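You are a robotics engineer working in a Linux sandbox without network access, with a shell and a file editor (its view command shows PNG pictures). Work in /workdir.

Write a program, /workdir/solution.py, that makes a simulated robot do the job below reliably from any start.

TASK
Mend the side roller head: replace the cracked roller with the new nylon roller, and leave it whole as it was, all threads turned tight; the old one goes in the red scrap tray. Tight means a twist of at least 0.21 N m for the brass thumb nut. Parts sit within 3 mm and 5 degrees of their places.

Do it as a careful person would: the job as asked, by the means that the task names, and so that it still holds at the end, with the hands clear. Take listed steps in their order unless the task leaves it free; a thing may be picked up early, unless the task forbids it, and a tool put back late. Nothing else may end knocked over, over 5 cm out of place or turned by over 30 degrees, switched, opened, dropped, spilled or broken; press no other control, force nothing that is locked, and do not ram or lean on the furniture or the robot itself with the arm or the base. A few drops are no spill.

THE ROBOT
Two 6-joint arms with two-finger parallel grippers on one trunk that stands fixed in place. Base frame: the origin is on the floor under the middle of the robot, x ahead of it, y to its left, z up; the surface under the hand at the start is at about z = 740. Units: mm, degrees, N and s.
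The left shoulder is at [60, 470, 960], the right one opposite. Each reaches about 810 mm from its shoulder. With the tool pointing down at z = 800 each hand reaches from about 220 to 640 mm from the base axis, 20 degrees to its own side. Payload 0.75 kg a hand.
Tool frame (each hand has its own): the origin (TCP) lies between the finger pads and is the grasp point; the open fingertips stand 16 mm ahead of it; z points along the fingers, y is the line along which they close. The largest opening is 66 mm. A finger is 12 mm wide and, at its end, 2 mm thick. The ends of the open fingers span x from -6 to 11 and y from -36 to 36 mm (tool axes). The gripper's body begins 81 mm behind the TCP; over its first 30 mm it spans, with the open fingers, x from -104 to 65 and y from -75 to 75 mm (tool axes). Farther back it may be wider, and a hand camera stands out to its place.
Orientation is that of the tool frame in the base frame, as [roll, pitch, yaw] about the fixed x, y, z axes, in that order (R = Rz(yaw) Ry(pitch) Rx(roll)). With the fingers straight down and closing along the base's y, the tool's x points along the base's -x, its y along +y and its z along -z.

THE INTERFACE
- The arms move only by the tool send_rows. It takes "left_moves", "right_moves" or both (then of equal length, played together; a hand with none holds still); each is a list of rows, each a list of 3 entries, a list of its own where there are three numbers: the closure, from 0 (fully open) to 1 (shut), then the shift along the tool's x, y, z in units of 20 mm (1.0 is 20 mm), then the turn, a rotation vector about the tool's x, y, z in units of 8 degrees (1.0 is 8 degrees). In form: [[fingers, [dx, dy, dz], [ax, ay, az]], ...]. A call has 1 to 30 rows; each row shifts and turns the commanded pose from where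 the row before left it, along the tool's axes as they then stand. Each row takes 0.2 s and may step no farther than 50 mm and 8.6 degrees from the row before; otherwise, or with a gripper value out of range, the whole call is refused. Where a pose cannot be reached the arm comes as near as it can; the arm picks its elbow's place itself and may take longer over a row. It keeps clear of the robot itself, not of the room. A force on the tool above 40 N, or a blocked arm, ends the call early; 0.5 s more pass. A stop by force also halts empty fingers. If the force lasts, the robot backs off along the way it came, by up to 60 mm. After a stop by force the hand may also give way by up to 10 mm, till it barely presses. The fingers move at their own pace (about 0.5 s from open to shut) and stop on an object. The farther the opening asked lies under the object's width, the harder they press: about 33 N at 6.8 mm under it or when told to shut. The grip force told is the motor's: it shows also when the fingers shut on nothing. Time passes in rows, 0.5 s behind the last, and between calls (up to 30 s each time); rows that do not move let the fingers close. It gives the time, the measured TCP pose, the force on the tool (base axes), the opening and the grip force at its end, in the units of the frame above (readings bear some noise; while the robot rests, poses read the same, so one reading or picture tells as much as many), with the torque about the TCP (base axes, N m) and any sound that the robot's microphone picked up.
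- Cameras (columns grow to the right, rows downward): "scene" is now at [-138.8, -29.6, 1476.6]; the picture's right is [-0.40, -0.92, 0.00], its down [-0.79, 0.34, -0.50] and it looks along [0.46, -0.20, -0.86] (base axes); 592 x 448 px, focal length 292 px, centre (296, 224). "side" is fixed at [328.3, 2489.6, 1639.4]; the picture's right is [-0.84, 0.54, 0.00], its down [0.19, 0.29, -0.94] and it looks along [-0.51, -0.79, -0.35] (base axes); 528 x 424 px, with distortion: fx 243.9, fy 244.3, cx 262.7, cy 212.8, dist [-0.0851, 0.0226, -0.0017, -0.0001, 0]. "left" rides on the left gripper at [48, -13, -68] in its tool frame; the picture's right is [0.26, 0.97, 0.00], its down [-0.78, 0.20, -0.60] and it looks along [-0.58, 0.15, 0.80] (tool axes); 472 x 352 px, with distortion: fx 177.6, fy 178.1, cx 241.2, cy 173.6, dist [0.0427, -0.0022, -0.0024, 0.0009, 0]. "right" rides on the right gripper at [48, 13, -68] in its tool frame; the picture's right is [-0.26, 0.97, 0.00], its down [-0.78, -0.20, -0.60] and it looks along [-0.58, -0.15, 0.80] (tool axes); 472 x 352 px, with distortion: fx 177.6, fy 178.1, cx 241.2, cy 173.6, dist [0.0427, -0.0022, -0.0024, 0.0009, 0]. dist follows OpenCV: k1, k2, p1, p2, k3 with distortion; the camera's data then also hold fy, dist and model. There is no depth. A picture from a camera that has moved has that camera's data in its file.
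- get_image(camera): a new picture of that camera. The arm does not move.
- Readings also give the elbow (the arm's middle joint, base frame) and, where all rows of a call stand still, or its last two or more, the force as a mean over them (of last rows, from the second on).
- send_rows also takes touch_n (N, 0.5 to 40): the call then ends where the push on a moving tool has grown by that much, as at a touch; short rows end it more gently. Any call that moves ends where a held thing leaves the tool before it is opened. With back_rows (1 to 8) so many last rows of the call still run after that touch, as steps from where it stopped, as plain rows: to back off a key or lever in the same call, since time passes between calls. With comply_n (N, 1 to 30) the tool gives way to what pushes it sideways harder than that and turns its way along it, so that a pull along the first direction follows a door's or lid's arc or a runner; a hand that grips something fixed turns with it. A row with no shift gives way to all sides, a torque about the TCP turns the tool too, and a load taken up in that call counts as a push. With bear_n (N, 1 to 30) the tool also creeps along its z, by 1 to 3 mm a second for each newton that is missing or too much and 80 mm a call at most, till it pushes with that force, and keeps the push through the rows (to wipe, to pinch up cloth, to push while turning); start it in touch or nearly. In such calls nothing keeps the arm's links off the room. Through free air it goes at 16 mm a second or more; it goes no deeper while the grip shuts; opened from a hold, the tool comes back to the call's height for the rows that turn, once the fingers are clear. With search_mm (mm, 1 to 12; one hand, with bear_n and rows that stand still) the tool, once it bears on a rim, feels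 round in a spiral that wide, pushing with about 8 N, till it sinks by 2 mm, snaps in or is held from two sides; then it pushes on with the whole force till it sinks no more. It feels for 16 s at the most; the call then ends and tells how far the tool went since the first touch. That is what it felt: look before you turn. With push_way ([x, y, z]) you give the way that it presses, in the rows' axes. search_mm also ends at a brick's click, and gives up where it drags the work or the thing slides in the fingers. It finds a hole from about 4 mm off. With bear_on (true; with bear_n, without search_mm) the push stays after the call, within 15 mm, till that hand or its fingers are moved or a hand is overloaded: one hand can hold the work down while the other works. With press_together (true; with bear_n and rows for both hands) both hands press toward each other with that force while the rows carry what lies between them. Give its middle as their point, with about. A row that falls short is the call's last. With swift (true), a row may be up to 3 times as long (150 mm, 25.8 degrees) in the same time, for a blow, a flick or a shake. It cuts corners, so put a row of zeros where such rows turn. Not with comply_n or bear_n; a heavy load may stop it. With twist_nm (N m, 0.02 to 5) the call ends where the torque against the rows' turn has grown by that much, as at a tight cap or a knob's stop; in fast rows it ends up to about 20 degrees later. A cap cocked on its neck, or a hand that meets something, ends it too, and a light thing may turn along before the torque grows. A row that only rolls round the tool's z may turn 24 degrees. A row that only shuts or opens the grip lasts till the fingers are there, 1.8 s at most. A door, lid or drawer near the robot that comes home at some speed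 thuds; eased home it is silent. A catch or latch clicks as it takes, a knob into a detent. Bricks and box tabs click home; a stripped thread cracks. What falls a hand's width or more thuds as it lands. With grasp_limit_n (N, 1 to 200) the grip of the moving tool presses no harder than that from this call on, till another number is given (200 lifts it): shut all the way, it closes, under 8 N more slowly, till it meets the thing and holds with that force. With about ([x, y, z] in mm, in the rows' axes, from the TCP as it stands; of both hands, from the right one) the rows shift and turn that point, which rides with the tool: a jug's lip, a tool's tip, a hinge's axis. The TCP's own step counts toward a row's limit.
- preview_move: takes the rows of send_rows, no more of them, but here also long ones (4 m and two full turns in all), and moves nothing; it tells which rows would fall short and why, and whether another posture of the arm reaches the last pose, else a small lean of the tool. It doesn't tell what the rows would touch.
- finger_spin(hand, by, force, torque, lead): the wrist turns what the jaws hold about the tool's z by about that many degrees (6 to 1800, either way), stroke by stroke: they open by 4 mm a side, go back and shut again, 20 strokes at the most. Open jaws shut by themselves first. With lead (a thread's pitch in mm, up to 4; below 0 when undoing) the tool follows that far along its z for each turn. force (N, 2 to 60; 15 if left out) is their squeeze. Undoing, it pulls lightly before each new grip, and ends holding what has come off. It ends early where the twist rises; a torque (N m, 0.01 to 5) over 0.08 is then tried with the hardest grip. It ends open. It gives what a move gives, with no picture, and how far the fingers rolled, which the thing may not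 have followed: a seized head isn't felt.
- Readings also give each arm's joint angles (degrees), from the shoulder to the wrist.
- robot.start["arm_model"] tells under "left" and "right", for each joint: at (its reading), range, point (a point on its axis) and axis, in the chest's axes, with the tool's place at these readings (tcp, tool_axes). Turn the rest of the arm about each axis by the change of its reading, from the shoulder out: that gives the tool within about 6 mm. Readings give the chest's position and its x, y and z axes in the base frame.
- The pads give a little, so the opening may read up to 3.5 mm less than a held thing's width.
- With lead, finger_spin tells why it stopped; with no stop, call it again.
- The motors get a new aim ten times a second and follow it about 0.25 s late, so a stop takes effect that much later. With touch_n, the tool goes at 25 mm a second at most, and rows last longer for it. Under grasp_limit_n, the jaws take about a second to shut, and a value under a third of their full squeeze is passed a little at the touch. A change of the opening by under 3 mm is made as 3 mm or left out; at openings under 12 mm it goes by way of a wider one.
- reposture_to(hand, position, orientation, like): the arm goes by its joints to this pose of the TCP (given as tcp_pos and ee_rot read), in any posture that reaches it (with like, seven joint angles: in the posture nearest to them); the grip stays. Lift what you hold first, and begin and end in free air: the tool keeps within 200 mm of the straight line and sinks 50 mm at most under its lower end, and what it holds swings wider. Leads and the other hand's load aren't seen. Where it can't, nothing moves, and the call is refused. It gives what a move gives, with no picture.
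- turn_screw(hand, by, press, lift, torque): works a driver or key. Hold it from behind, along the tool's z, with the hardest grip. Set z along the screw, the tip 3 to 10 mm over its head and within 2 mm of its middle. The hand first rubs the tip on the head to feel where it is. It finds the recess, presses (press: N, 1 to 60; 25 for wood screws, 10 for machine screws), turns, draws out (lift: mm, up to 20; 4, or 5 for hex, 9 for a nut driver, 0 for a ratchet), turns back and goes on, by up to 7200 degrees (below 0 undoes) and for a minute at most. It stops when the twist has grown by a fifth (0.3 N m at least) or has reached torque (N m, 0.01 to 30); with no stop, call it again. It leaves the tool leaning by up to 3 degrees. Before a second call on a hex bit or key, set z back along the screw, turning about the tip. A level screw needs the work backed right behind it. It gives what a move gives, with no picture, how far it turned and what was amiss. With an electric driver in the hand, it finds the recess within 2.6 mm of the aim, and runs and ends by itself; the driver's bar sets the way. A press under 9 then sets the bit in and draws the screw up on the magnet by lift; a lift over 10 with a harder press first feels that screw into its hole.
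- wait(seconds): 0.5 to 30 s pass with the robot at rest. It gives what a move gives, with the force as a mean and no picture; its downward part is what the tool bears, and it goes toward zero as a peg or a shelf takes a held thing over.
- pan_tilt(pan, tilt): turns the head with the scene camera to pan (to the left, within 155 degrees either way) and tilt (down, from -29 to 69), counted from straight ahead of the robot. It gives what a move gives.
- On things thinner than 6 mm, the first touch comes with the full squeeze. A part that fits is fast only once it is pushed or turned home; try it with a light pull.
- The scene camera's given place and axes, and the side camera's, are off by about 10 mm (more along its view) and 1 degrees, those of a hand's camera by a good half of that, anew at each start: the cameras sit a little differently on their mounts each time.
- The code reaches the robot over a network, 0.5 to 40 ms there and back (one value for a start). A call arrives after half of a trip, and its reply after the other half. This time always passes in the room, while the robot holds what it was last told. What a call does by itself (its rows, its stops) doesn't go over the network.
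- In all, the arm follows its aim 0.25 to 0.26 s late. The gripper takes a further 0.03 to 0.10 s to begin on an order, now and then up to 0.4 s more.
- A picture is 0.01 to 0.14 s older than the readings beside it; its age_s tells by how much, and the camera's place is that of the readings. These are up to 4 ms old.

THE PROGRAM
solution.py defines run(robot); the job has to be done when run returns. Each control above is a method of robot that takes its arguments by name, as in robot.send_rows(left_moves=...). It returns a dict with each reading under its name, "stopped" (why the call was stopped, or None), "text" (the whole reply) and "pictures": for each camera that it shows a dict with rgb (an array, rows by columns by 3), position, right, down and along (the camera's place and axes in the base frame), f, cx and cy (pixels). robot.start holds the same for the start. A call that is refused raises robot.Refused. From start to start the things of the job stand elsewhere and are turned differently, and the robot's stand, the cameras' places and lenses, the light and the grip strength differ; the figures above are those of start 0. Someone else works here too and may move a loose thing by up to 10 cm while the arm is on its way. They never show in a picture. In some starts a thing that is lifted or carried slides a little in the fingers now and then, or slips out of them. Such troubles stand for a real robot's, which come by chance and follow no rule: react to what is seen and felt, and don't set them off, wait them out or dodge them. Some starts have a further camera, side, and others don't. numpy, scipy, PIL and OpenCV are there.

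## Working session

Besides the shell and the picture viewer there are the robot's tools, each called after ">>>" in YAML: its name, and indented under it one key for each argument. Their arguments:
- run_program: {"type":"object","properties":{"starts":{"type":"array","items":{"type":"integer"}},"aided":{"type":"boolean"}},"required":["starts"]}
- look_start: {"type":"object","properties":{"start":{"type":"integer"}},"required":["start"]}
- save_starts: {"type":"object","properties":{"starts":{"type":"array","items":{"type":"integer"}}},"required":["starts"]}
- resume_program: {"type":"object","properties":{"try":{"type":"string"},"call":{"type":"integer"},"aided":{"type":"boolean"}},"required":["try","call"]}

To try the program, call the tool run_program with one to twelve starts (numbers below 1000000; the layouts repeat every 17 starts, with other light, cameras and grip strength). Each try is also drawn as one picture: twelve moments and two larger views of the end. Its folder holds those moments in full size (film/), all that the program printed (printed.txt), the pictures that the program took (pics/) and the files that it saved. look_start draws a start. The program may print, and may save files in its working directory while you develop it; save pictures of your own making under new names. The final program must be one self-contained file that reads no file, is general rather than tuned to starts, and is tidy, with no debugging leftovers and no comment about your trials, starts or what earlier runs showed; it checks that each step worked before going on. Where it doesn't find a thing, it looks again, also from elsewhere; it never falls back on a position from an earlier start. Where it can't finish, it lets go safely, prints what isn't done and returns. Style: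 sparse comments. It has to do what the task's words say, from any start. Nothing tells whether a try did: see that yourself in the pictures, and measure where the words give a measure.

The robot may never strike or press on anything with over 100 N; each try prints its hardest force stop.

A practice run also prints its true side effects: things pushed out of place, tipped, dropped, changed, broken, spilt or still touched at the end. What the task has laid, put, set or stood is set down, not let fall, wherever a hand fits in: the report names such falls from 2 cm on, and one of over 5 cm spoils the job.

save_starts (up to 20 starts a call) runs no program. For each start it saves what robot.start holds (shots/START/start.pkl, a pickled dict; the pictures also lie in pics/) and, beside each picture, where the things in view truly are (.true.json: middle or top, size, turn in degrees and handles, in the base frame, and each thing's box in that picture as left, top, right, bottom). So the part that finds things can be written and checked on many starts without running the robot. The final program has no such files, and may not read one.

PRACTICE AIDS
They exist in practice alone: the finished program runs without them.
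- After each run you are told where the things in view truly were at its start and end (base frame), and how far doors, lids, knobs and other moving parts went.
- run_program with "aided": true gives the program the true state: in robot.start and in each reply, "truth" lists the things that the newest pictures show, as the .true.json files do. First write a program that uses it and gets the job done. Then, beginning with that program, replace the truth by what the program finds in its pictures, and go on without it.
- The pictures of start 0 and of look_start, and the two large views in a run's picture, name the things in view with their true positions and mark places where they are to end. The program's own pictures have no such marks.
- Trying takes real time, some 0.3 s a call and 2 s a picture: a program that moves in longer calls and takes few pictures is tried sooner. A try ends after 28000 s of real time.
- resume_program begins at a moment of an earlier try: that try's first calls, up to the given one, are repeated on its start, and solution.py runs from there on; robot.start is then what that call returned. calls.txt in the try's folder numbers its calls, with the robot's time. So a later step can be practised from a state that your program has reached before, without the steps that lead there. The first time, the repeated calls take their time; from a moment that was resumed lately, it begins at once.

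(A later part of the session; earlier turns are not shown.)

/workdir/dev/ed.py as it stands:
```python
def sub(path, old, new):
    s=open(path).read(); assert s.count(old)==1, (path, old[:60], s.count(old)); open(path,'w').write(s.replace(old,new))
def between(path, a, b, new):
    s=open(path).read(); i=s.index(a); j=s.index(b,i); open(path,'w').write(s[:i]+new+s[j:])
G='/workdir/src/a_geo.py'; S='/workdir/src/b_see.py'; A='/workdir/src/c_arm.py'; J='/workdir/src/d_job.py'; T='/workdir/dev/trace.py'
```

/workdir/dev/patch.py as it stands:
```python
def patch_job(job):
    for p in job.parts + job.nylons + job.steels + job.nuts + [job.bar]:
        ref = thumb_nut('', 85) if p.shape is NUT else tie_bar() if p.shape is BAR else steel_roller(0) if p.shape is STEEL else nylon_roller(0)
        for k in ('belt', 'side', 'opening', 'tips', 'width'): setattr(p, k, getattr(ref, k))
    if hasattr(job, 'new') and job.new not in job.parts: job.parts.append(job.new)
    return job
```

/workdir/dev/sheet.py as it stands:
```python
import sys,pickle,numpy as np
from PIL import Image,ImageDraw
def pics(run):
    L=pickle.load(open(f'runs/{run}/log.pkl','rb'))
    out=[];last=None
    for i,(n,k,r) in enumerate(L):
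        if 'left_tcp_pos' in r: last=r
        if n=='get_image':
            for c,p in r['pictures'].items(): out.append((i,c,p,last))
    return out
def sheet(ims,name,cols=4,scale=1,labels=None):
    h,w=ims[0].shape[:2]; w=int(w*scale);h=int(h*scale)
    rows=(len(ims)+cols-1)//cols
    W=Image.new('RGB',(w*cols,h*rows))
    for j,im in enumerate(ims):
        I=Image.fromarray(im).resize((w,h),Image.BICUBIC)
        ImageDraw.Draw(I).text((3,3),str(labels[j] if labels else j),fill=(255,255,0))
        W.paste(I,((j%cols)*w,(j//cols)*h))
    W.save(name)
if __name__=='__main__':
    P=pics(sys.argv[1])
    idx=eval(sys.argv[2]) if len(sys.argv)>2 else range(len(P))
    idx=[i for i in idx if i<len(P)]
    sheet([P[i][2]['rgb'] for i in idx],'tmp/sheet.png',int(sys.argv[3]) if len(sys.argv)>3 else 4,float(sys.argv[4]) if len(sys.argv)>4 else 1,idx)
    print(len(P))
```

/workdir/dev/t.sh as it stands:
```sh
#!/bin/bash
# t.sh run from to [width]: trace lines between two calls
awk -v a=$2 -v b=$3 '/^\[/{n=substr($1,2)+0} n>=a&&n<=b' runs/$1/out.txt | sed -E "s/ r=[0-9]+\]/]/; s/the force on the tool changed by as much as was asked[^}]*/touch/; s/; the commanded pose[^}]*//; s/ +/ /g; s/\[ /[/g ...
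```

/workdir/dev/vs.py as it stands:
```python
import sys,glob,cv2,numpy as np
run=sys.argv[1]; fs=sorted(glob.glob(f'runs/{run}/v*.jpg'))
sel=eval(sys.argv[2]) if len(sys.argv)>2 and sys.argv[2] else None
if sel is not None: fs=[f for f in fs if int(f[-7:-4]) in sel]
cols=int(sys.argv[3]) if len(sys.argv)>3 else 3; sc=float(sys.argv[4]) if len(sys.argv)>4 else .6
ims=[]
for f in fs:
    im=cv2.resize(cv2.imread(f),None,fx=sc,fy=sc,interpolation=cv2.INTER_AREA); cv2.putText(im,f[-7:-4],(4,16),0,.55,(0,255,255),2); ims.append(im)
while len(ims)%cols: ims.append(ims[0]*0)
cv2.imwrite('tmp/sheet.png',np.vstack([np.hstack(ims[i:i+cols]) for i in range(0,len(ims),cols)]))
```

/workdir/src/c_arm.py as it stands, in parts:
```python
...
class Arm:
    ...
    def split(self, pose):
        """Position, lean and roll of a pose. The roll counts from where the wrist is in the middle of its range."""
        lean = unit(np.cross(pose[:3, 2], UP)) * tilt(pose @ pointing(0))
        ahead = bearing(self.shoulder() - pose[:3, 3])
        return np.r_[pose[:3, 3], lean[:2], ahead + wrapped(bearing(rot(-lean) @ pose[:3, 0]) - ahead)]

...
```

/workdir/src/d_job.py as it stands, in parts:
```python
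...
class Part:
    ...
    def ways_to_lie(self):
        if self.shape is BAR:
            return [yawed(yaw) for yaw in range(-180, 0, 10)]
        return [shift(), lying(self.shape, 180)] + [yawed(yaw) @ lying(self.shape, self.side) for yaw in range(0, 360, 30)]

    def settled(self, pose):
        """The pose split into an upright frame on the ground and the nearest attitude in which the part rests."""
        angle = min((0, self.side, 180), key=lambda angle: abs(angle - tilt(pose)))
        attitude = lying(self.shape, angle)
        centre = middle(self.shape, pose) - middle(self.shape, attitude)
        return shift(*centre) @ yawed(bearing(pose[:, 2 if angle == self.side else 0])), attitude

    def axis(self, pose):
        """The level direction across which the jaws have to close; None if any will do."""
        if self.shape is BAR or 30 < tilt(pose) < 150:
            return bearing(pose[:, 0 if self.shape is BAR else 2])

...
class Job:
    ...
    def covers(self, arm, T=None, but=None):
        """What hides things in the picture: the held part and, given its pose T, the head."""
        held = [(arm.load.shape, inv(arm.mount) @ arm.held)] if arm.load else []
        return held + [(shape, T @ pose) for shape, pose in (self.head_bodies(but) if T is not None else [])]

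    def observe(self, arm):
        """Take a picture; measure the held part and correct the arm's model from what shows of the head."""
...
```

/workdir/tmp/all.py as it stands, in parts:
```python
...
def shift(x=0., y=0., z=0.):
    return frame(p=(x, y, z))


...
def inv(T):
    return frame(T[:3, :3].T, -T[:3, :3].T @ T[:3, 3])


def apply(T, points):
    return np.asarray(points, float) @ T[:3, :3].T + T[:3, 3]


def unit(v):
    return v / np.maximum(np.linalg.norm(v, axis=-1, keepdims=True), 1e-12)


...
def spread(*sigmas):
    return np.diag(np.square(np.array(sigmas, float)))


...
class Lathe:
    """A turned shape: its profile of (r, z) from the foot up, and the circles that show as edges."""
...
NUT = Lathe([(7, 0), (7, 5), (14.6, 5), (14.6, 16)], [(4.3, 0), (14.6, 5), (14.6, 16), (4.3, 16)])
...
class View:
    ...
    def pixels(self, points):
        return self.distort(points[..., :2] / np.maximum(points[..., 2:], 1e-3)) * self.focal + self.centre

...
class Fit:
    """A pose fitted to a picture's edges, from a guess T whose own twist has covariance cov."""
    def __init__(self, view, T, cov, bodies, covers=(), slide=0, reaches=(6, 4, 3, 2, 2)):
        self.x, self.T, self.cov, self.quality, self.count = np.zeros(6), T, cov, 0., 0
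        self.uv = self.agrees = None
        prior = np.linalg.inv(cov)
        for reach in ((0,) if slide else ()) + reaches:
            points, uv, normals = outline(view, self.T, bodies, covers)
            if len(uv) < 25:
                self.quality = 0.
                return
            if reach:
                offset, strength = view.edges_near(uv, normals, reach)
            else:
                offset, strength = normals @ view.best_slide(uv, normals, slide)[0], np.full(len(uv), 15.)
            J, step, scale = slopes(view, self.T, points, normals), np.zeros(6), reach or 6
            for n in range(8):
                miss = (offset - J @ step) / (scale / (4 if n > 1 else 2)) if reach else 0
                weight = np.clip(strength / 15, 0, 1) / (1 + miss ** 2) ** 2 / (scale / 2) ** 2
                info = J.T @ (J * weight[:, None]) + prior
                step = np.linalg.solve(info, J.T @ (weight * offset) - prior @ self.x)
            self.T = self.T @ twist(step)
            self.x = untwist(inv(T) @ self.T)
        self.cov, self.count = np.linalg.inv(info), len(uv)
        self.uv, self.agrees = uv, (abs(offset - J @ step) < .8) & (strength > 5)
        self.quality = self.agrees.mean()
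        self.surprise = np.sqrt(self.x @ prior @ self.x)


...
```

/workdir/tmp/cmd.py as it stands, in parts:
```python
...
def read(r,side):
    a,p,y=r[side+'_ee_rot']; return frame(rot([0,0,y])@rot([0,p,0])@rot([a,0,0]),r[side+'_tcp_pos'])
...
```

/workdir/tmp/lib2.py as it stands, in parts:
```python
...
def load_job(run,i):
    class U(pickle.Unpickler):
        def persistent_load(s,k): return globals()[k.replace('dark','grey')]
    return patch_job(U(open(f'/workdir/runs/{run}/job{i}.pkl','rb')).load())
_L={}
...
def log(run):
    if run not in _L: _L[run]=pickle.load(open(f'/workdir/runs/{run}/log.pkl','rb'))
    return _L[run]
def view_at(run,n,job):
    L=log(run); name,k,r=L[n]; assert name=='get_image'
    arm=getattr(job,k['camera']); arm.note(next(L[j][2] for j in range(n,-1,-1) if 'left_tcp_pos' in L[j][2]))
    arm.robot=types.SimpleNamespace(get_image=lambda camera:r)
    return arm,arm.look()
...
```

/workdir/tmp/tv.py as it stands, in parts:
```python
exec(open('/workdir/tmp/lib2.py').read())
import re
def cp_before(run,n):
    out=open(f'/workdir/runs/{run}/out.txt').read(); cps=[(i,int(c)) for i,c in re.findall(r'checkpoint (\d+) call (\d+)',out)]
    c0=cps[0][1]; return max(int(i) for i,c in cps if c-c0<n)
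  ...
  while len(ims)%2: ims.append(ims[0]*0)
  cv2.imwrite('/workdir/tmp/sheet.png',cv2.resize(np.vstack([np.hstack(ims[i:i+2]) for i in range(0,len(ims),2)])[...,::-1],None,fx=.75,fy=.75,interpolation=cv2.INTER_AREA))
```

>>> resume_program:
  try: "026_start3"
  call: 150
  aided: true

```text
start 3: the program ran to its end; ended at 281 s after 25 calls; force stops 0; side effects: none; picture: runs/029_start3/film.png
truly, at the start (base frame, mm): nylon roller middle [450.0, 15.0, 784.0], turned -90.0 degrees; steel roller middle [450.0, 15.0, 818.0], turned -90.0 degrees; nylon roller middle [286.0, 33.0, 760.0], turned 145.0 degrees; steel roller middle [450.0, -70.0, 818.0], turned -90.0 degrees; nylon roller middle [450.0, -155.0, 784.0], turned -90.0 degrees; steel roller middle [450.0, -155.0, 818.0], turned -90.0 degrees; tie bar middle [450.0, -70.0, 839.0], turned -90.0 degrees; brass thumb nut middle [450.0, 15.0, 853.0], turned -90.0 degrees; brass thumb nut middle [450.0, -155.0, 853.0], turned -90.0 degrees; cracked roller middle [450.0, -70.0, 784.0], turned -90.0 degrees; former scrap top [465.0, -345.0, 744.0], turned -90.0 degrees; red scrap tray middle [465.0, -345.0, 755.0], turned -90.0 degrees; hose spigot middle [433.0, 336.0, 765.0], turned -90.0 degrees; black thumb nut middle [510.0, 336.0, 756.0], turned 90.0 degrees; drain plug middle [443.0, 408.0, 765.0], turned -90.0 degrees
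truly, at the end (base frame, mm): nylon roller middle [450.0, 15.0, 784.0], turned -90.0 degrees; steel roller middle [450.0, 15.0, 818.0], turned -90.0 degrees; nylon roller middle [286.0, 33.0, 760.0], turned 145.0 degrees; steel roller middle [450.0, -70.0, 818.0], turned -90.0 degrees; nylon roller middle [450.0, -155.0, 784.0], turned -90.0 degrees; steel roller middle [450.0, -155.0, 818.0], turned -90.0 degrees; tie bar middle [447.0, -69.0, 853.0], turned -92.0 degrees; brass thumb nut middle [343.0, 128.0, 748.0], turned 56.0 degrees; brass thumb nut middle [325.0, -191.0, 748.0], turned -161.0 degrees; cracked roller middle [450.0, -70.0, 784.0], turned -90.0 degrees; former scrap top [465.0, -345.0, 744.0], turned -90.0 degrees; red scrap tray middle [465.0, -345.0, 755.0], turned -90.0 degrees; hose spigot middle [433.0, 336.0, 765.0], turned -90.0 degrees; black thumb nut middle [510.0, 336.0, 756.0], turned 90.0 degrees
```

```bash
cd /workdir; for r in 027_start14 028_start5 029_start3; do dev/t.sh $r 0 999 150 | grep -v checkpoint; done
```

```text
[0 t=333] resuming at a slip 026_start14 3 148 right thumb nut tcp[-122.2 -119.5 138.2] w18.2 load[-122. -119.7 118.2] tilt[-1. -0.5] F[0.4, -0.1, 0.6
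[4 t=338] free_hand -> None
[4 t=338] TARGET right (-181, -159, 8) 85 0 0 room 29 suits True 319
[6 t=341] observe R -> view head q0.79 n1305 x[3.5 -2.9 -0.4 -0.3 -0.2 -0.]
[6 t=341] TARGET right (-181, -159, 8) 85 12 0 room 19 suits False 262
[8 t=343] observe R -> view head q0.74 n1351 x[2.5 -3.7 -2.3 -0.3 0.1 -0.5]
[8 t=343] TARGET right (-181, -159, 8) 85 25 0 room 15 suits False 258
[10 t=345] observe R -> view head q0.75 n1273 x[0.8 0.5 2.1 0.1 -0.3 0.]
[10 t=345] TARGET right (-181, -159, 8) 70 25 0 room 13 suits False 257
[10 t=345] TARGET right (-181, -159, 8) 60 35 0 room 0 suits False 257
[10 t=345] TARGET right (-181, -159, 8) 85 35 0 room 10 suits False 258
[10 t=345] TARGET right (-181, -159, 8) 110 35 0 room 30 suits False 257
[12 t=348] observe R -> view head q0.73 n1221 x[-2.7 3.8 1.1 0.8 0.3 0.2]
[12 t=348] TARGET right (-181, -159, 8) 70 30 60 room 38 suits True 274
[14 t=353] observe R -> view head q0.83 n98 x[0.7 -1.5 -0.9 -0.1 0. -0.1]
[14 t=353] TARGET right (-181, -159, 8) 70 30 -60 room 0 suits True 274
[14 t=353] TARGET right (-181, -159, 8) 50 10 0 room 2 suits False 272
[14 t=353] TARGET right (-181, -159, 8) 150 20 0 room 52 suits False 255
[16 t=356] observe R -> view head q0.79 n1322 x[0.8 0.2 1.2 -0.2 -0.2 0.1]
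[16 t=356] TARGET right (-181, -159, 8) 270 3 0 room 168 suits True 383
[18 t=359] observe R -> view head q0.75 n1321 x[-1.1 2.7 0.4 0.2 0. 0.2]
[18 t=359] TARGET left (-94, 221, 8) 85 0 0 room 47 suits True 451
[21 t=365] observe L -> view head q0.77 n575 x[-0.1 -0.1 -0.6 0. 0. -0.]
[21 t=365] TARGET left (-94, 221, 8) 85 12 0 room 45 suits True 391
[23 t=367] observe L -> view head q0.74 n701 x[0.6 -0.1 -0.3 0. -0. 0.]
[23 t=367] TARGET left (-94, 221, 8) 85 25 0 room 44 suits False 328
[25 t=370] observe L -> view head q0.70 n703 x[1. 0.3 0.6 0.1 -0.2 0.]
[25 t=370] TARGET left (-94, 221, 8) 70 25 0 room 36 suits False 333
[27 t=372] observe L -> view head q0.72 n721 x[0.5 -0.1 0.3 0.1 -0.1 -0.]
[27 t=372] TARGET left (-94, 221, 8) 60 35 0 room 30 suits False 297
[29 t=375] observe L -> view head q0.71 n662 x[1.8 1. 0.5 0.2 -0.3 0.1]
[29 t=375] TARGET left (-94, 221, 8) 85 35 0 room 30 suits False 283
[30 t=376] NOTE {'left hand out of reach, approached as far as the arm can': "row 1 (row 1: the arm can't take that pose from this posture; short by 1
[31 t=376] observe L -> view head q0.77 n648 x[-6.7 -5.3 1.7 0.4 -0.1 -1.1] | head q0.51 n718 x[0.1 -0.2 2.1 -0.2 -0.1 -0.]
[31 t=376] TARGET left (-94, 221, 8) 110 35 0 room 36 suits False 270
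[32 t=377] NOTE {'left hand out of reach, approached as far as the arm can': "row 1 (row 1: the arm can't take that pose from this posture; short by 2
[33 t=377] observe L -> view head q0.75 n590 x[-6.2 -6.4 3.2 -0.4 0.4 -0.2] | head q0.44 n626 x[0.3 -0.5 2.6 -0.4 -0.1 0.1]
[33 t=377] TARGET left (-94, 221, 8) 70 30 60 room 25 suits True 396
[35 t=382] observe L -> view head q0.84 n196 x[6.7 9.6 -12.1 0.6 0.8 1.2] | head q0.11 n120 x[0.5 0.7 0.4 0.1 -0.1 0.1]
[35 t=382] TARGET left (-94, 221, 8) 70 30 -60 room 48 suits True 396
[37 t=388] observe L -> view(free) head q0.49 n88 x[4.6 3.4 0.9 0.1 -0.8 0.2] | head q0.47 n99 x[5.5 -5.8 9.5 -0.6 -1. -0.]
[37 t=388] TARGET left (-94, 221, 8) 50 10 0 room 29 suits True 403
[39 t=393] observe L -> view head q0.74 n708 x[5.7 2.2 3.7 -0.3 -0.9 -0.1]
[39 t=393] TARGET left (-94, 221, 8) 150 20 0 room 99 suits True 345
[41 t=395] observe L -> view head q0.77 n670 x[1.4 0.1 1. -0. -0.2 -0.]
[41 t=395] TARGET left (-94, 221, 8) 270 3 0 room 172 suits True 491
[43 t=398] observe L -> view head q0.81 n658 x[0.7 0.9 -0.2 0.1 -0. 0.1]
[0 t=344] resuming at a slip 026_start5 8 219 steel roller tcp[-175.4 17.4 144.2] w0.0 load[-175.8 17. 120.2] tilt[-1.2 1.2] F[0.0, -0.3, -3.0] tw0.03
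[4 t=349] free_hand -> None
[4 t=349] TARGET right (-255, -5, 14) 85 0 0 room 0 suits True 336
[4 t=349] TARGET right (-255, -5, 14) 85 12 0 room 0 suits True 277
[4 t=349] TARGET right (-255, -5, 14) 85 25 0 room 0 suits False 256
[4 t=349] TARGET right (-255, -5, 14) 70 25 0 room 0 suits False 257
[4 t=349] TARGET right (-255, -5, 14) 60 35 0 room 0 suits False 256
[4 t=349] TARGET right (-255, -5, 14) 85 35 0 room 0 suits False 258
[4 t=349] TARGET right (-255, -5, 14) 110 35 0 room 3 suits False 255
[4 t=349] TARGET right (-255, -5, 14) 70 30 60 room 0 suits True 285
[4 t=349] TARGET right (-255, -5, 14) 70 30 -60 room 0 suits True 286
[4 t=349] TARGET right (-255, -5, 14) 50 10 0 room 0 suits True 286
[4 t=349] TARGET right (-255, -5, 14) 150 20 0 room 45 suits False 256
[6 t=351] observe R -> view head q0.81 n590 x[1.6 -0.5 1.3 -0.1 -0.3 -0.]
[6 t=351] TARGET right (-255, -5, 14) 270 3 0 room 175 suits True 399
[8 t=353] observe R -> view head q0.84 n736 x[1.2 -0. 0.6 0. -0.1 -0.]
[8 t=353] TARGET left (-255, -5, 14) 85 0 0 room 0 suits True 587
[8 t=353] TARGET left (-255, -5, 14) 85 12 0 room 0 suits True 587
[8 t=353] TARGET left (-255, -5, 14) 85 25 0 room 0 suits True 542
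[8 t=353] TARGET left (-255, -5, 14) 70 25 0 room 0 suits True 547
[8 t=353] TARGET left (-255, -5, 14) 60 35 0 room 0 suits False 511
[8 t=353] TARGET left (-255, -5, 14) 85 35 0 room 0 suits False 497
[8 t=353] TARGET left (-255, -5, 14) 110 35 0 room 0 suits True 484
[8 t=353] TARGET left (-255, -5, 14) 70 30 60 room 0 suits True 587
[8 t=353] TARGET left (-255, -5, 14) 70 30 -60 room 4 suits True 587
[8 t=353] TARGET left (-255, -5, 14) 50 10 0 room 0 suits True 588
[8 t=353] TARGET left (-255, -5, 14) 150 20 0 room 44 suits True 554
[11 t=361] observe L -> view head q0.86 n338 x[-0.6 -3.1 2.3 0. -0.2 -0.3]
[11 t=361] TARGET left (-255, -5, 14) 270 3 0 room 174 suits True 588
[13 t=363] observe L -> view head q0.81 n706 x[0.3 0.2 -0.4 -0.1 0.1 0.1]
[0 t=247] resuming at a slip 026_start3 4 150 tie bar tcp[-1.3 -1. 153.7] w0.0 load[-1.4 -1. 133.7] tilt[-0.4 0.4] yaw-89.22 F[0.8, 1.5, -1.9] tw-0.02
[4 t=251] free_hand -> None
[4 t=251] TARGET right (0, 0, 110) 130 12 0 room 98 suits True 535
[6 t=254] observe R -> view(free) head q0.42 n1019 x[0.3 0.1 -0.5 -0. -0. 0.1] | head q0.42 n1019 x[0.3 0.2 -0.9 0. 0. 0.1]
[6 t=254] TARGET right (0, 0, 110) 160 12 0 room 124 suits True 542
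[8 t=255] observe R -> view(free) head q0.43 n1041 x[0.5 0.3 -0.5 -0. -0. 0.1] | head q0.43 n1042 x[0.5 0.3 -0.7 0. -0.1 0.2]
[8 t=255] TARGET right (0, 0, 110) 200 12 0 room 159 suits True 553
[10 t=257] observe R -> view(free) head q0.41 n1041 x[0.8 1. -1.9 0.1 0.2 0.2] | head q0.40 n1039 x[0.7 0.5 -0.3 0. 0.1 0.1]
[10 t=257] TARGET right (0, 0, 110) 130 30 0 room 87 suits True 432
[12 t=259] observe R -> view(free) head q0.41 n927 x[0.4 -0.2 -0.3 0.1 0. -0.1] | head q0.41 n928 x[0.4 -0.3 -0.1 -0. -0. -0.1]
[12 t=259] TARGET right (0, 0, 110) 270 3 0 room 215 suits True 587
[14 t=262] observe R -> view(free) head q0.46 n1148 x[0.4 0.5 0.4 0.3 0.2 0.2] | head q0.44 n1148 x[0.5 0.5 0.1 0.1 -0. 0.]
[14 t=262] TARGET right (0, 0, 110) 130 12 -45 room 112 suits True 556
[16 t=264] observe R -> view(free) head q0.46 n1081 x[-0.6 -0.3 -0.3 -0.1 0.1 0.1] | head q0.46 n1081 x[-0.6 -0.3 -0.3 -0.1 0.1 0.1]
[16 t=264] TARGET right (0, 0, 110) 130 12 -80 room 102 suits True 589
[18 t=267] observe R -> view(free) head q0.39 n887 x[-0.9 0.1 -0.4 -0.1 0.3 0.2] | head q0.39 n887 x[-0.8 0.1 -0.4 -0.1 0.2 0.1]
[18 t=267] TARGET left (0, 0, 110) 130 12 0 room 102 suits True 587
[21 t=276] observe L -> view(free) head q0.48 n991 x[-0.2 -0.1 0.2 -0. 0. -0.] | head q0.48 n990 x[-0.2 -0.1 0.2 -0.1 0.1 -0.]
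[21 t=276] TARGET left (0, 0, 110) 200 12 0 room 174 suits True 588
[23 t=278] observe L -> view(free) head q0.53 n1135 x[-0.3 -0.6 -0. -0.1 0. -0.] | head q0.53 n1135 x[-0.3 -0.6 -0.2 -0.2 0.1 -0.1]
[23 t=278] TARGET left (0, 0, 110) 130 12 60 room 124 suits True 588
[25 t=281] observe L -> view(free) head q0.56 n1213 x[-0.1 -0. -1.4 -0.1 0.1 -0.2] | head q0.56 n1215 x[-0.1 0.1 -1.2 0. 0. -0.1]
```

```bash
cd /workdir && python - <<'EOF'
exec(open('/workdir/tmp/lib2.py').read())
ims=[]
for run,pts in (('027_start14',{'right':(-183,-162,8),'left':(-93,217,8)}),('028_start5',{'right':(-255,-5,14),'left':(-255,-5,14)})):
    L=log(run); job=load_job(run,3 if '027' in run else 8)
    for n,e in enumerate(L):
        if e[0]=='get_image':
            arm,_=view_at(run,n,job); view=job.observe(arm); p=np.array(pts[arm.side]); u=view.pixels(apply(view.T,p)); eye=inv(view.T)[:3,3]
            d=np.linalg.norm(eye-p); ob=np.degrees(np.arccos((eye-p)[2]/d))
            im=cv2.getRectSubPix(view.rgb,(80,80),tuple(map(float,u))); im=cv2.resize(im,(240,240),interpolation=cv2.INTER_CUBIC)
            cv2.putText(im,f'{n} d{d:.0f} o{ob:.0f}',(3,14),0,.5,(255,255,0),1); ims.append(im)
while len(ims)%6: ims.append(ims[0]*0)
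cv2.imwrite('tmp/sheet.png',np.vstack([np.hstack(ims[i:i+6]) for i in range(0,len(ims),6)])[...,::-1])
EOF
```

```text
(no output)
```

View /workdir/tmp/sheet.png

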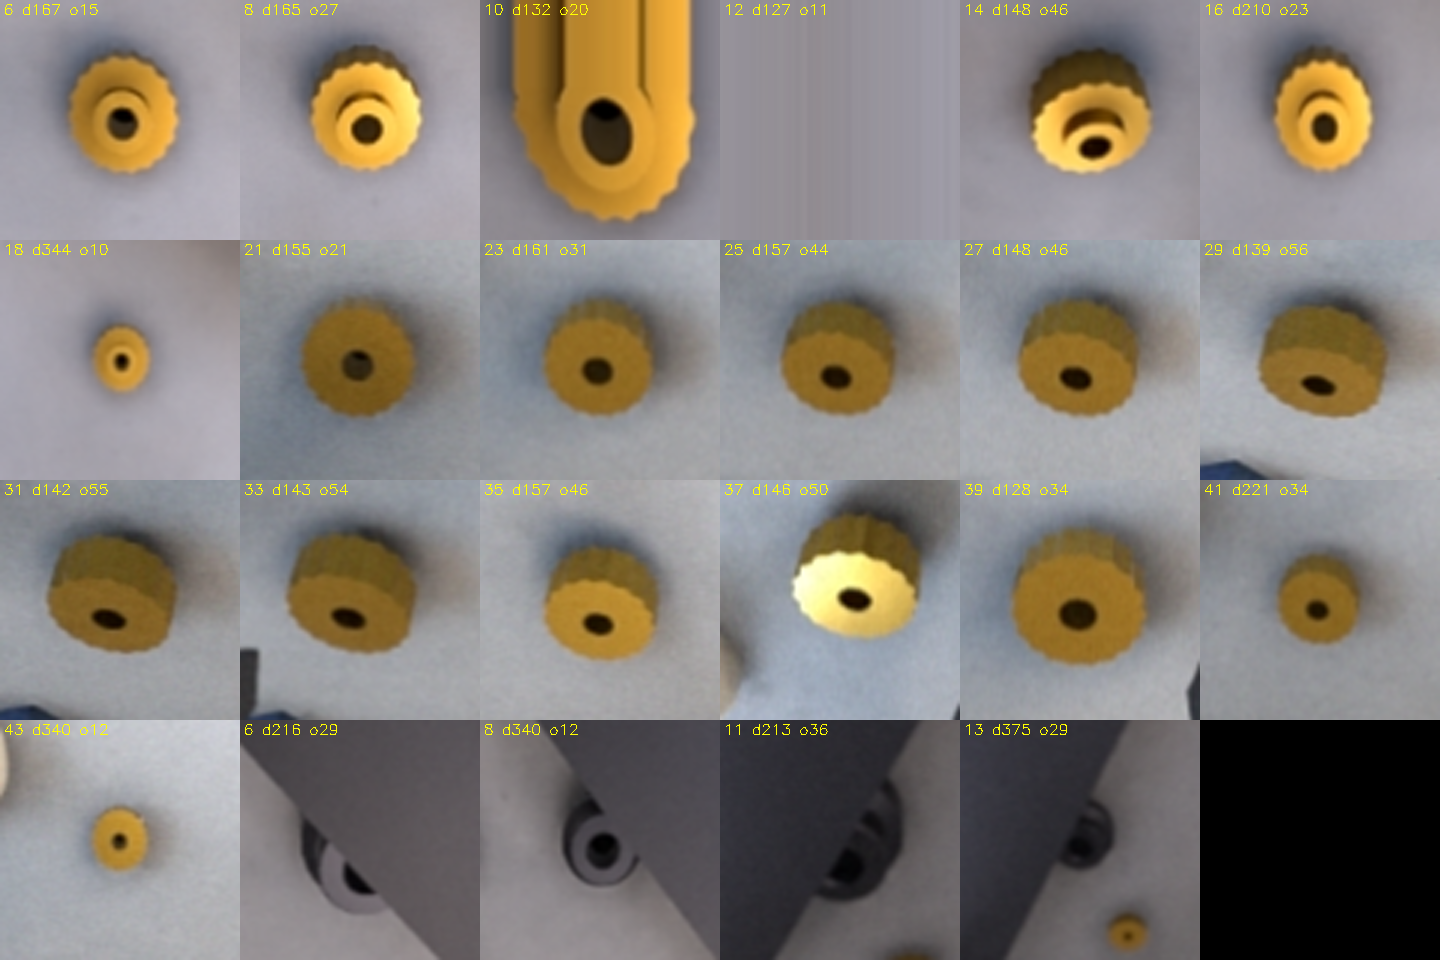

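```bash
cd /workdir && python - <<'EOF'
exec(open('/workdir/dev/ed.py').read())
sub(S,"        self.quality = self.agrees.mean()\n","        self.quality, self.strength = self.agrees.mean(), strength\n")
EOF
cat > tmp/tv3.py <<'EOF'
__name__='x'
exec(open('/workdir/tmp/tv.py').read())
C=[('027_start14',n,(-183,-162),1) for n in (6,8,14,16,18)]+[('026_start14',158,(-181,-159),1),('026_start7',108,(-106,312),1),('026_start7',105,(-106,312),1),('025_start3',67,(-14,190),1),('025_start3',64,(-14,190),1),('026_start14',172,(-131,-76),0),('026_start14',169,(-131,-76),0)]+[('027_start14',n,(-93,217),0) for n in (21,23,25,27,29,35,37,39,41,43)]
NUT2=Lathe([(7, 0), (7, 5), (14.6, 5), (14.6, 16)], [(4.3, 0),(7,0), (14.6, 5), (14.6, 16), (4.3, 16)])
for run,n,xy,inv_ in C:
    job=load_job(run,3 if '027' in run else cp_before(run,n)); part=job.nuts[0]; part.on_head=False
    for a in job.arms: a.load=None
    arm,_=view_at(run,n,job); view=job.observe(arm); eye=inv(view.T)[:3,3]-[*xy,8]
    s=f'{run} {n} inv{inv_} d{np.linalg.norm(eye):.0f} o{np.degrees(np.arccos(unit(eye)[2])):.0f} '
    for shape in (NUT,NUT2):
        R=[]
        for w in part.ways_to_lie()[:2]:
            f=Fit(view,view.T@shift(*xy),spread(5,5,5,2,2,.01),[(shape,w)],(),18)
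            R.append([f.quality*100,(f.agrees*np.clip(f.strength,0,30)).mean(),((f.agrees*np.clip(f.strength,0,30))-10).sum()/100,((f.agrees*np.clip(f.strength,0,60))-10).sum()/100])
        s+=str((np.array(R[1])-R[0]).round(1))+'  '
    print(s)
EOF
python tmp/tv3.py
```

```text
027_start14 6 inv1 d167 o15 [6.2 2.1 4.  9. ]  [1.9 0.5 3.5 8.6]  
027_start14 8 inv1 d164 o27 [ 8.7  2.3  4.6 10.3]  [2.6 0.5 3.8 9.5]  
027_start14 14 inv1 d148 o46 [8.2 2.2 4.3 9.7]  [3.7 0.7 3.9 9.4]  
027_start14 16 inv1 d210 o23 [7.5 1.7 3.9 8.9]  [3.8 0.4 3.7 9.1]  
027_start14 18 inv1 d344 o10 [-6.1 -1.7  0.3  2.1]  [-10.3  -3.   -0.2   1.3]  
026_start14 158 inv1 d138 o20 [2.4 1.7 3.1 4.9]  [-2.7  0.3  2.3  4. ]  
026_start7 108 inv1 d124 o21 [6.8 2.8 3.8 6.7]  [-0.   1.3  2.8  5.7]  
026_start7 105 inv1 d334 o14 [-3.4 -0.8  1.2  3.9]  [-6.  -1.7  1.4  4.1]  
025_start3 67 inv1 d131 o32 [2.  3.  3.6 4.5]  [-4.4  1.8  2.6  3.5]  
025_start3 64 inv1 d222 o19 [11.4  3.2  3.4  8. ]  [5.8 1.7 2.9 7.5]  
026_start14 172 inv0 d139 o21 [-28.   -8.4  -7.  -12.5]  [-30.4  -9.3  -7.6 -12.6]  
026_start14 169 inv0 d245 o28 [-22.9  -7.2  -5.8 -10.2]  [-27.7  -8.5  -6.5 -10.3]  
027_start14 21 inv0 d155 o21 [-24.6  -7.   -6.   -7.5]  [-30.   -8.1  -7.   -8.5]  
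027_start14 23 inv0 d161 o31 [-31.9  -8.7  -8.  -12.4]  [-33.7  -8.8  -7.8 -11.4]  
027_start14 25 inv0 d157 o44 [-57.6 -14.4 -14.3 -18.1]  [-34.6  -9.7  -8.7 -13.5]  
027_start14 27 inv0 d148 o46 [-28.1  -8.1  -7.1 -12.7]  [-32.6  -9.4  -8.2 -13.7]  
027_start14 29 inv0 d138 o56 [-17.2  -5.4  -4.6  -8.5]  [-23.2  -6.6  -5.3  -9.1]  
027_start14 35 inv0 d159 o47 [-29.   -8.6  -7.3 -13.2]  [-32.6  -9.6  -7.9 -13.6]  
027_start14 37 inv0 d141 o48 [-23.7  -6.9  -5.2 -10.1]  [-28.6  -8.3  -6.1 -11. ]  
027_start14 39 inv0 d128 o34 [-31.6  -8.1  -7.3 -12.5]  [-34.4  -8.7  -7.6 -12. ]  
027_start14 41 inv0 d221 o34 [-28.2  -7.9  -6.8 -10.9]  [-30.4  -8.1  -6.5  -9.9]  
027_start14 43 inv0 d340 o12 [-13.4  -3.9  -1.7  -2.5]  [-20.   -5.8  -2.7  -3.5]  
```

```bash
cd /workdir && cat > tmp/tv4.py <<'EOF'
__name__='x'
exec(open('/workdir/tmp/tv.py').read())
def table(job,arm,view,part,xy):
    R=[]
    g=shift(*xy)
    for w in part.ways_to_lie():
        ground,att=part.settled(g@w)
        f=Fit(view,view.T@ground,spread(5,5,5,2,2,.01 if part.axis(att) is None else 8),[(part.shape,att)],job.covers(arm,view.T,part),10)
        if f.uv is None: R.append([0,-99,-99,-99]); continue
        e=f.agrees*np.clip(f.strength,0,60)
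        R.append([f.quality*100,(e-10).sum()/100,(e-5).sum()/100,(f.agrees*np.clip(f.strength,0,40)-8*~f.agrees).sum()/100])
    R=np.array(R); return f'up {R[0].round(1)} inv {(R[1]-R[0]).round(1)} side {(R[2:].max(0)-R[0]).round(1)}'
np.set_printoptions(precision=1,floatmode='fixed')
for run,n in (('026_start5',224),('026_start5',226),('026_start5',230),('028_start5',8),('028_start5',6)):
    job=load_job(run,8); part=job.steel; part.on_head=False
    for a in job.arms: a.load=None
    arm,_=view_at(run,n,job); view=job.observe(arm); print(run,n,'INV',table(job,arm,view,part,(-254,-6)))
for run in sys.argv[1:]:
    out=open(f'/workdir/runs/{run}/out.txt').read(); seen={}
    for n,side,name,p in re.findall(r'\[(\d+) t.*spot (\w) view\S* (.*?) \d+ -> True \[(.*?)\]',out):
        if 'bar' in name or seen.get(name,0)>=1: continue
        seen[name]=seen.get(name,0)+1
        n=int(n); job=load_job(run,max(1,cp_before(run,n))); part=next(q for q in job.parts if q.name==name and (q.shape is NUT or q is job.steel or q is job.new)); part.on_head=False
        for a in job.arms: a.load=None
        arm,_=view_at(run,n,job); view=job.observe(arm); xy=np.array(p.split(),float)[:2]; eye=inv(view.T)[:3,3]-[*xy,8]
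        print(run[4:],n,name[-12:],f'd{np.linalg.norm(eye):.0f} o{np.degrees(np.arccos(unit(eye)[2])):.0f}',table(job,arm,view,part,xy))
    _L.clear()
EOF
grep -m3 " spot" runs/026_start1/out.txt | cut -c1-150; python tmp/tv4.py 026_start1 026_start12 026_start13 026_start15 026_start18 026_start20 025_start0 025_start4 025_start8 025_start11
```

```text
[24 t=27 r=22] spot L view new nylon roller 300 -> True [127.  233.2  -0.4] part q0.85 n133 x[-0.7 -5.  -0.4 -0.2 -0.3 -0. ] | part q0.84 n37 x[-3.5  
[26 t=31 r=25] spot L view new nylon roller 250 -> True [125.5 232.3   0.6] part q0.87 n167 x[-1.5 -0.8  0.6  0.  -0.6  0. ]
[29 t=34 r=27] spot L view(free) new nylon roller 0 -> True [123.8 233.3   1.6] part q0.93 n165 x[-1.7  1.   1.6  0.  -0.8  0. ]
026_start5 224 INV up [74.1 11.7 14.6 13.2] inv [-13.7  -0.0   1.4   1.0] side [-32.0  -9.4  -9.2  -8.9]
026_start5 226 INV up [62.7 14.7 19.8 17.3] inv [-2.5  8.7 11.9 10.4] side [-18.9  -7.8  -3.2  -5.3]
026_start5 230 INV up [34.7  1.7 10.0  6.7] inv [15.5 15.8 17.3 16.4] side [10.3  9.4 10.7  8.1]
028_start5 8 INV up [45.0 10.9 17.9 15.0] inv [1.3 6.4 9.7 8.3] side [-4.8 -2.8 -0.1 -2.4]
028_start5 6 INV up [20.9 -2.4  5.7  0.8] inv [ 3.5 -0.1  1.4  1.8] side [4.1 4.1 5.5 4.3]
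start1 24 nylon roller d459 o42 up [87.0 29.4 35.9 36.3] inv [-51.7 -28.7 -27.8 -29.4] side [-24.4 -16.7 -17.1 -17.0]
start1 214 steel roller d226 o24 up [78.1 15.7 23.7 28.3] inv [-42.4 -26.5 -24.8 -29.8] side [-36.7 -17.2 -16.2 -20.2]
start1 288 ht thumb nut d227 o23 up [84.7 29.6 34.5 29.6] inv [-24.5  -9.6  -8.9  -7.9] side [-37.0 -17.1 -16.6 -15.6]
start1 351 ft thumb nut d237 o26 up [99.0 11.0 15.9 20.8] inv [-25.5  -6.9  -6.2  -7.8] side [-43.3 -12.1 -11.7 -15.0]
start12 24 nylon roller d342 o23 up [90.5 52.0 60.5 54.4] inv [-39.2 -42.4 -43.3 -38.8] side [-48.4 -41.1 -40.7 -40.7]
start12 241 steel roller d229 o24 up [88.1 22.1 30.1 36.0] inv [-45.6 -23.7 -22.1 -27.4] side [-46.5 -22.1 -21.0 -26.6]
start12 287 ht thumb nut d224 o20 up [85.6 29.0 33.9 29.9] inv [-24.0  -9.6  -8.8  -7.6] side [-35.1 -19.2 -18.7 -16.7]
start12 350 ft thumb nut d214 o25 up [92.9 11.5 16.4 20.8] inv [-25.6  -7.2  -6.4  -8.1] side [-49.1 -11.9 -11.6 -15.5]
start13 24 nylon roller d365 o26 up [88.8 57.6 66.0 53.2] inv [-39.4 -42.4 -42.9 -34.5] side [-27.8 -33.3 -32.8 -28.6]
start13 218 steel roller d221 o21 up [92.2 18.6 26.3 32.3] inv [-53.3 -20.5 -18.5 -25.1] side [-55.5 -20.3 -19.0 -25.4]
start13 269 ht thumb nut d220 o22 up [88.8 32.3 37.2 31.2] inv [-24.2 -10.0  -9.2  -8.0] side [-40.6 -22.2 -21.7 -17.6]
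start13 332 ft thumb nut d225 o26 up [96.9 12.7 17.6 22.1] inv [-27.9  -8.2  -7.5  -9.1] side [-47.9 -12.3 -11.9 -15.7]
start15 24 nylon roller d372 o31 up [97.1 63.5 72.2 59.7] inv [-47.4 -52.9 -53.0 -42.7] side [-44.3 -38.3 -38.1 -33.3]
start15 231 steel roller d225 o25 up [82.5 17.5 25.5 30.9] inv [-45.2 -20.4 -18.8 -24.6] side [-43.3 -18.5 -17.5 -22.6]
start15 284 ht thumb nut d228 o24 up [87.8 29.9 34.8 30.3] inv [-25.8 -10.9 -10.2  -8.9] side [-35.0 -18.8 -18.4 -15.1]
start15 349 ft thumb nut d212 o24 up [99.0 10.7 15.6 20.4] inv [-26.4  -7.4  -6.6  -8.2] side [-53.2 -13.0 -12.6 -17.0]
start18 24 nylon roller d445 o44 up [86.8 49.3 58.0 51.4] inv [-59.6 -48.7 -48.4 -47.7] side [-29.2 -34.7 -35.1 -33.0]
start18 217 steel roller d220 o24 up [77.8 24.6 32.5 32.4] inv [-47.3 -31.9 -30.2 -32.6] side [-41.6 -27.6 -25.7 -26.0]
start18 267 ht thumb nut d221 o24 up [85.7 32.5 37.4 30.8] inv [-24.7 -10.6  -9.8  -8.4] side [-35.7 -19.9 -19.4 -16.0]
start18 330 ft thumb nut d219 o28 up [99.0 16.4 21.3 24.6] inv [-29.7 -10.2  -9.4  -9.8] side [-41.2 -14.4 -14.1 -16.5]
start20 24 nylon roller d371 o30 up [98.3 60.6 69.3 61.5] inv [-53.5 -55.1 -55.6 -48.1] side [-48.0 -45.1 -45.6 -43.8]
start20 228 steel roller d230 o25 up [88.1 14.8 22.8 29.3] inv [-46.7 -19.9 -18.2 -24.1] side [-40.9 -18.8 -17.7 -23.3]
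start20 278 ht thumb nut d230 o25 up [90.8 20.6 25.5 26.8] inv [-24.4  -8.6  -7.8  -7.4] side [-38.5 -14.6 -14.2 -15.3]
start20 340 ft thumb nut d217 o26 up [94.9 12.6 17.5 21.5] inv [-25.0  -7.7  -6.9  -8.0] side [-43.0 -11.7 -11.3 -14.7]
start0 24 nylon roller d391 o34 up [98.9 51.7 60.4 58.5] inv [-51.1 -46.5 -46.5 -44.3] side [-48.6 -39.1 -39.3 -38.7]
start0 190 steel roller d212 o23 up [75.6 18.1 25.9 26.6] inv [-43.3 -27.9 -26.1 -28.7] side [-39.6 -20.7 -18.9 -21.5]
start0 259 ht thumb nut d211 o21 up [84.7 34.4 39.3 30.6] inv [-21.5 -10.3  -9.5  -7.9] side [-38.1 -22.9 -22.4 -18.1]
start0 324 ft thumb nut d220 o25 up [100.0   9.3  14.2  19.1] inv [-28.3  -7.1  -6.3  -8.1] side [-48.1 -10.9 -10.4 -14.4]
start4 24 nylon roller d375 o31 up [90.7 51.0 59.6 53.9] inv [-42.2 -42.4 -42.7 -37.6] side [-42.4 -34.4 -34.3 -32.2]
start4 214 steel roller d219 o25 up [88.8 11.7 19.7 26.2] inv [-49.2 -19.4 -17.8 -24.1] side [-48.0 -15.4 -14.5 -20.6]
start4 260 ht thumb nut d221 o24 up [81.6 23.0 27.9 26.8] inv [-19.7  -8.0  -7.3  -6.0] side [-32.6 -15.9 -15.5 -14.5]
start4 323 ft thumb nut d215 o26 up [99.0  8.2 13.1 17.9] inv [-28.2  -6.8  -6.1  -7.9] side [-45.2 -10.7 -10.3 -14.2]
start8 24 nylon roller d445 o44 up [98.3 46.0 54.6 54.6] inv [-61.0 -48.3 -48.1 -49.3] side [-44.0 -36.6 -36.9 -36.9]
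start8 190 steel roller d232 o25 up [77.2 18.0 26.1 28.4] inv [-38.0 -26.9 -25.3 -28.1] side [-42.0 -21.5 -20.6 -24.0]
start8 245 ht thumb nut d230 o24 up [85.7 31.9 36.8 30.4] inv [-25.5 -10.7 -10.0  -8.8] side [-34.8 -18.0 -17.6 -16.0]
start8 306 ft thumb nut d223 o27 up [96.9  9.6 14.5 19.2] inv [-26.1  -7.5  -6.8  -8.4] side [-46.5 -10.8 -10.5 -14.0]
start11 24 nylon roller d375 o31 up [92.5 61.9 70.5 58.7] inv [-46.3 -52.5 -52.7 -43.2] side [-42.2 -41.3 -41.2 -35.9]
start11 196 steel roller d225 o24 up [88.8 36.9 44.9 45.7] inv [-47.8 -33.8 -32.2 -33.7] side [-47.3 -31.1 -30.0 -32.3]
start11 273 ht thumb nut d224 o24 up [96.9 34.4 39.3 34.3] inv [-27.0 -10.8 -10.0  -8.8] side [-47.9 -22.5 -22.0 -21.6]
start11 349 ft thumb nut d212 o24 up [95.9 17.8 22.7 25.5] inv [-26.0  -9.1  -8.3  -8.4] side [-45.5 -16.4 -15.9 -18.3]
```

```bash
cd /workdir && python dev/vs.py 029_start3 "[6,12,14,18,21,25]" 3 .62
```

```text
(no output)
```

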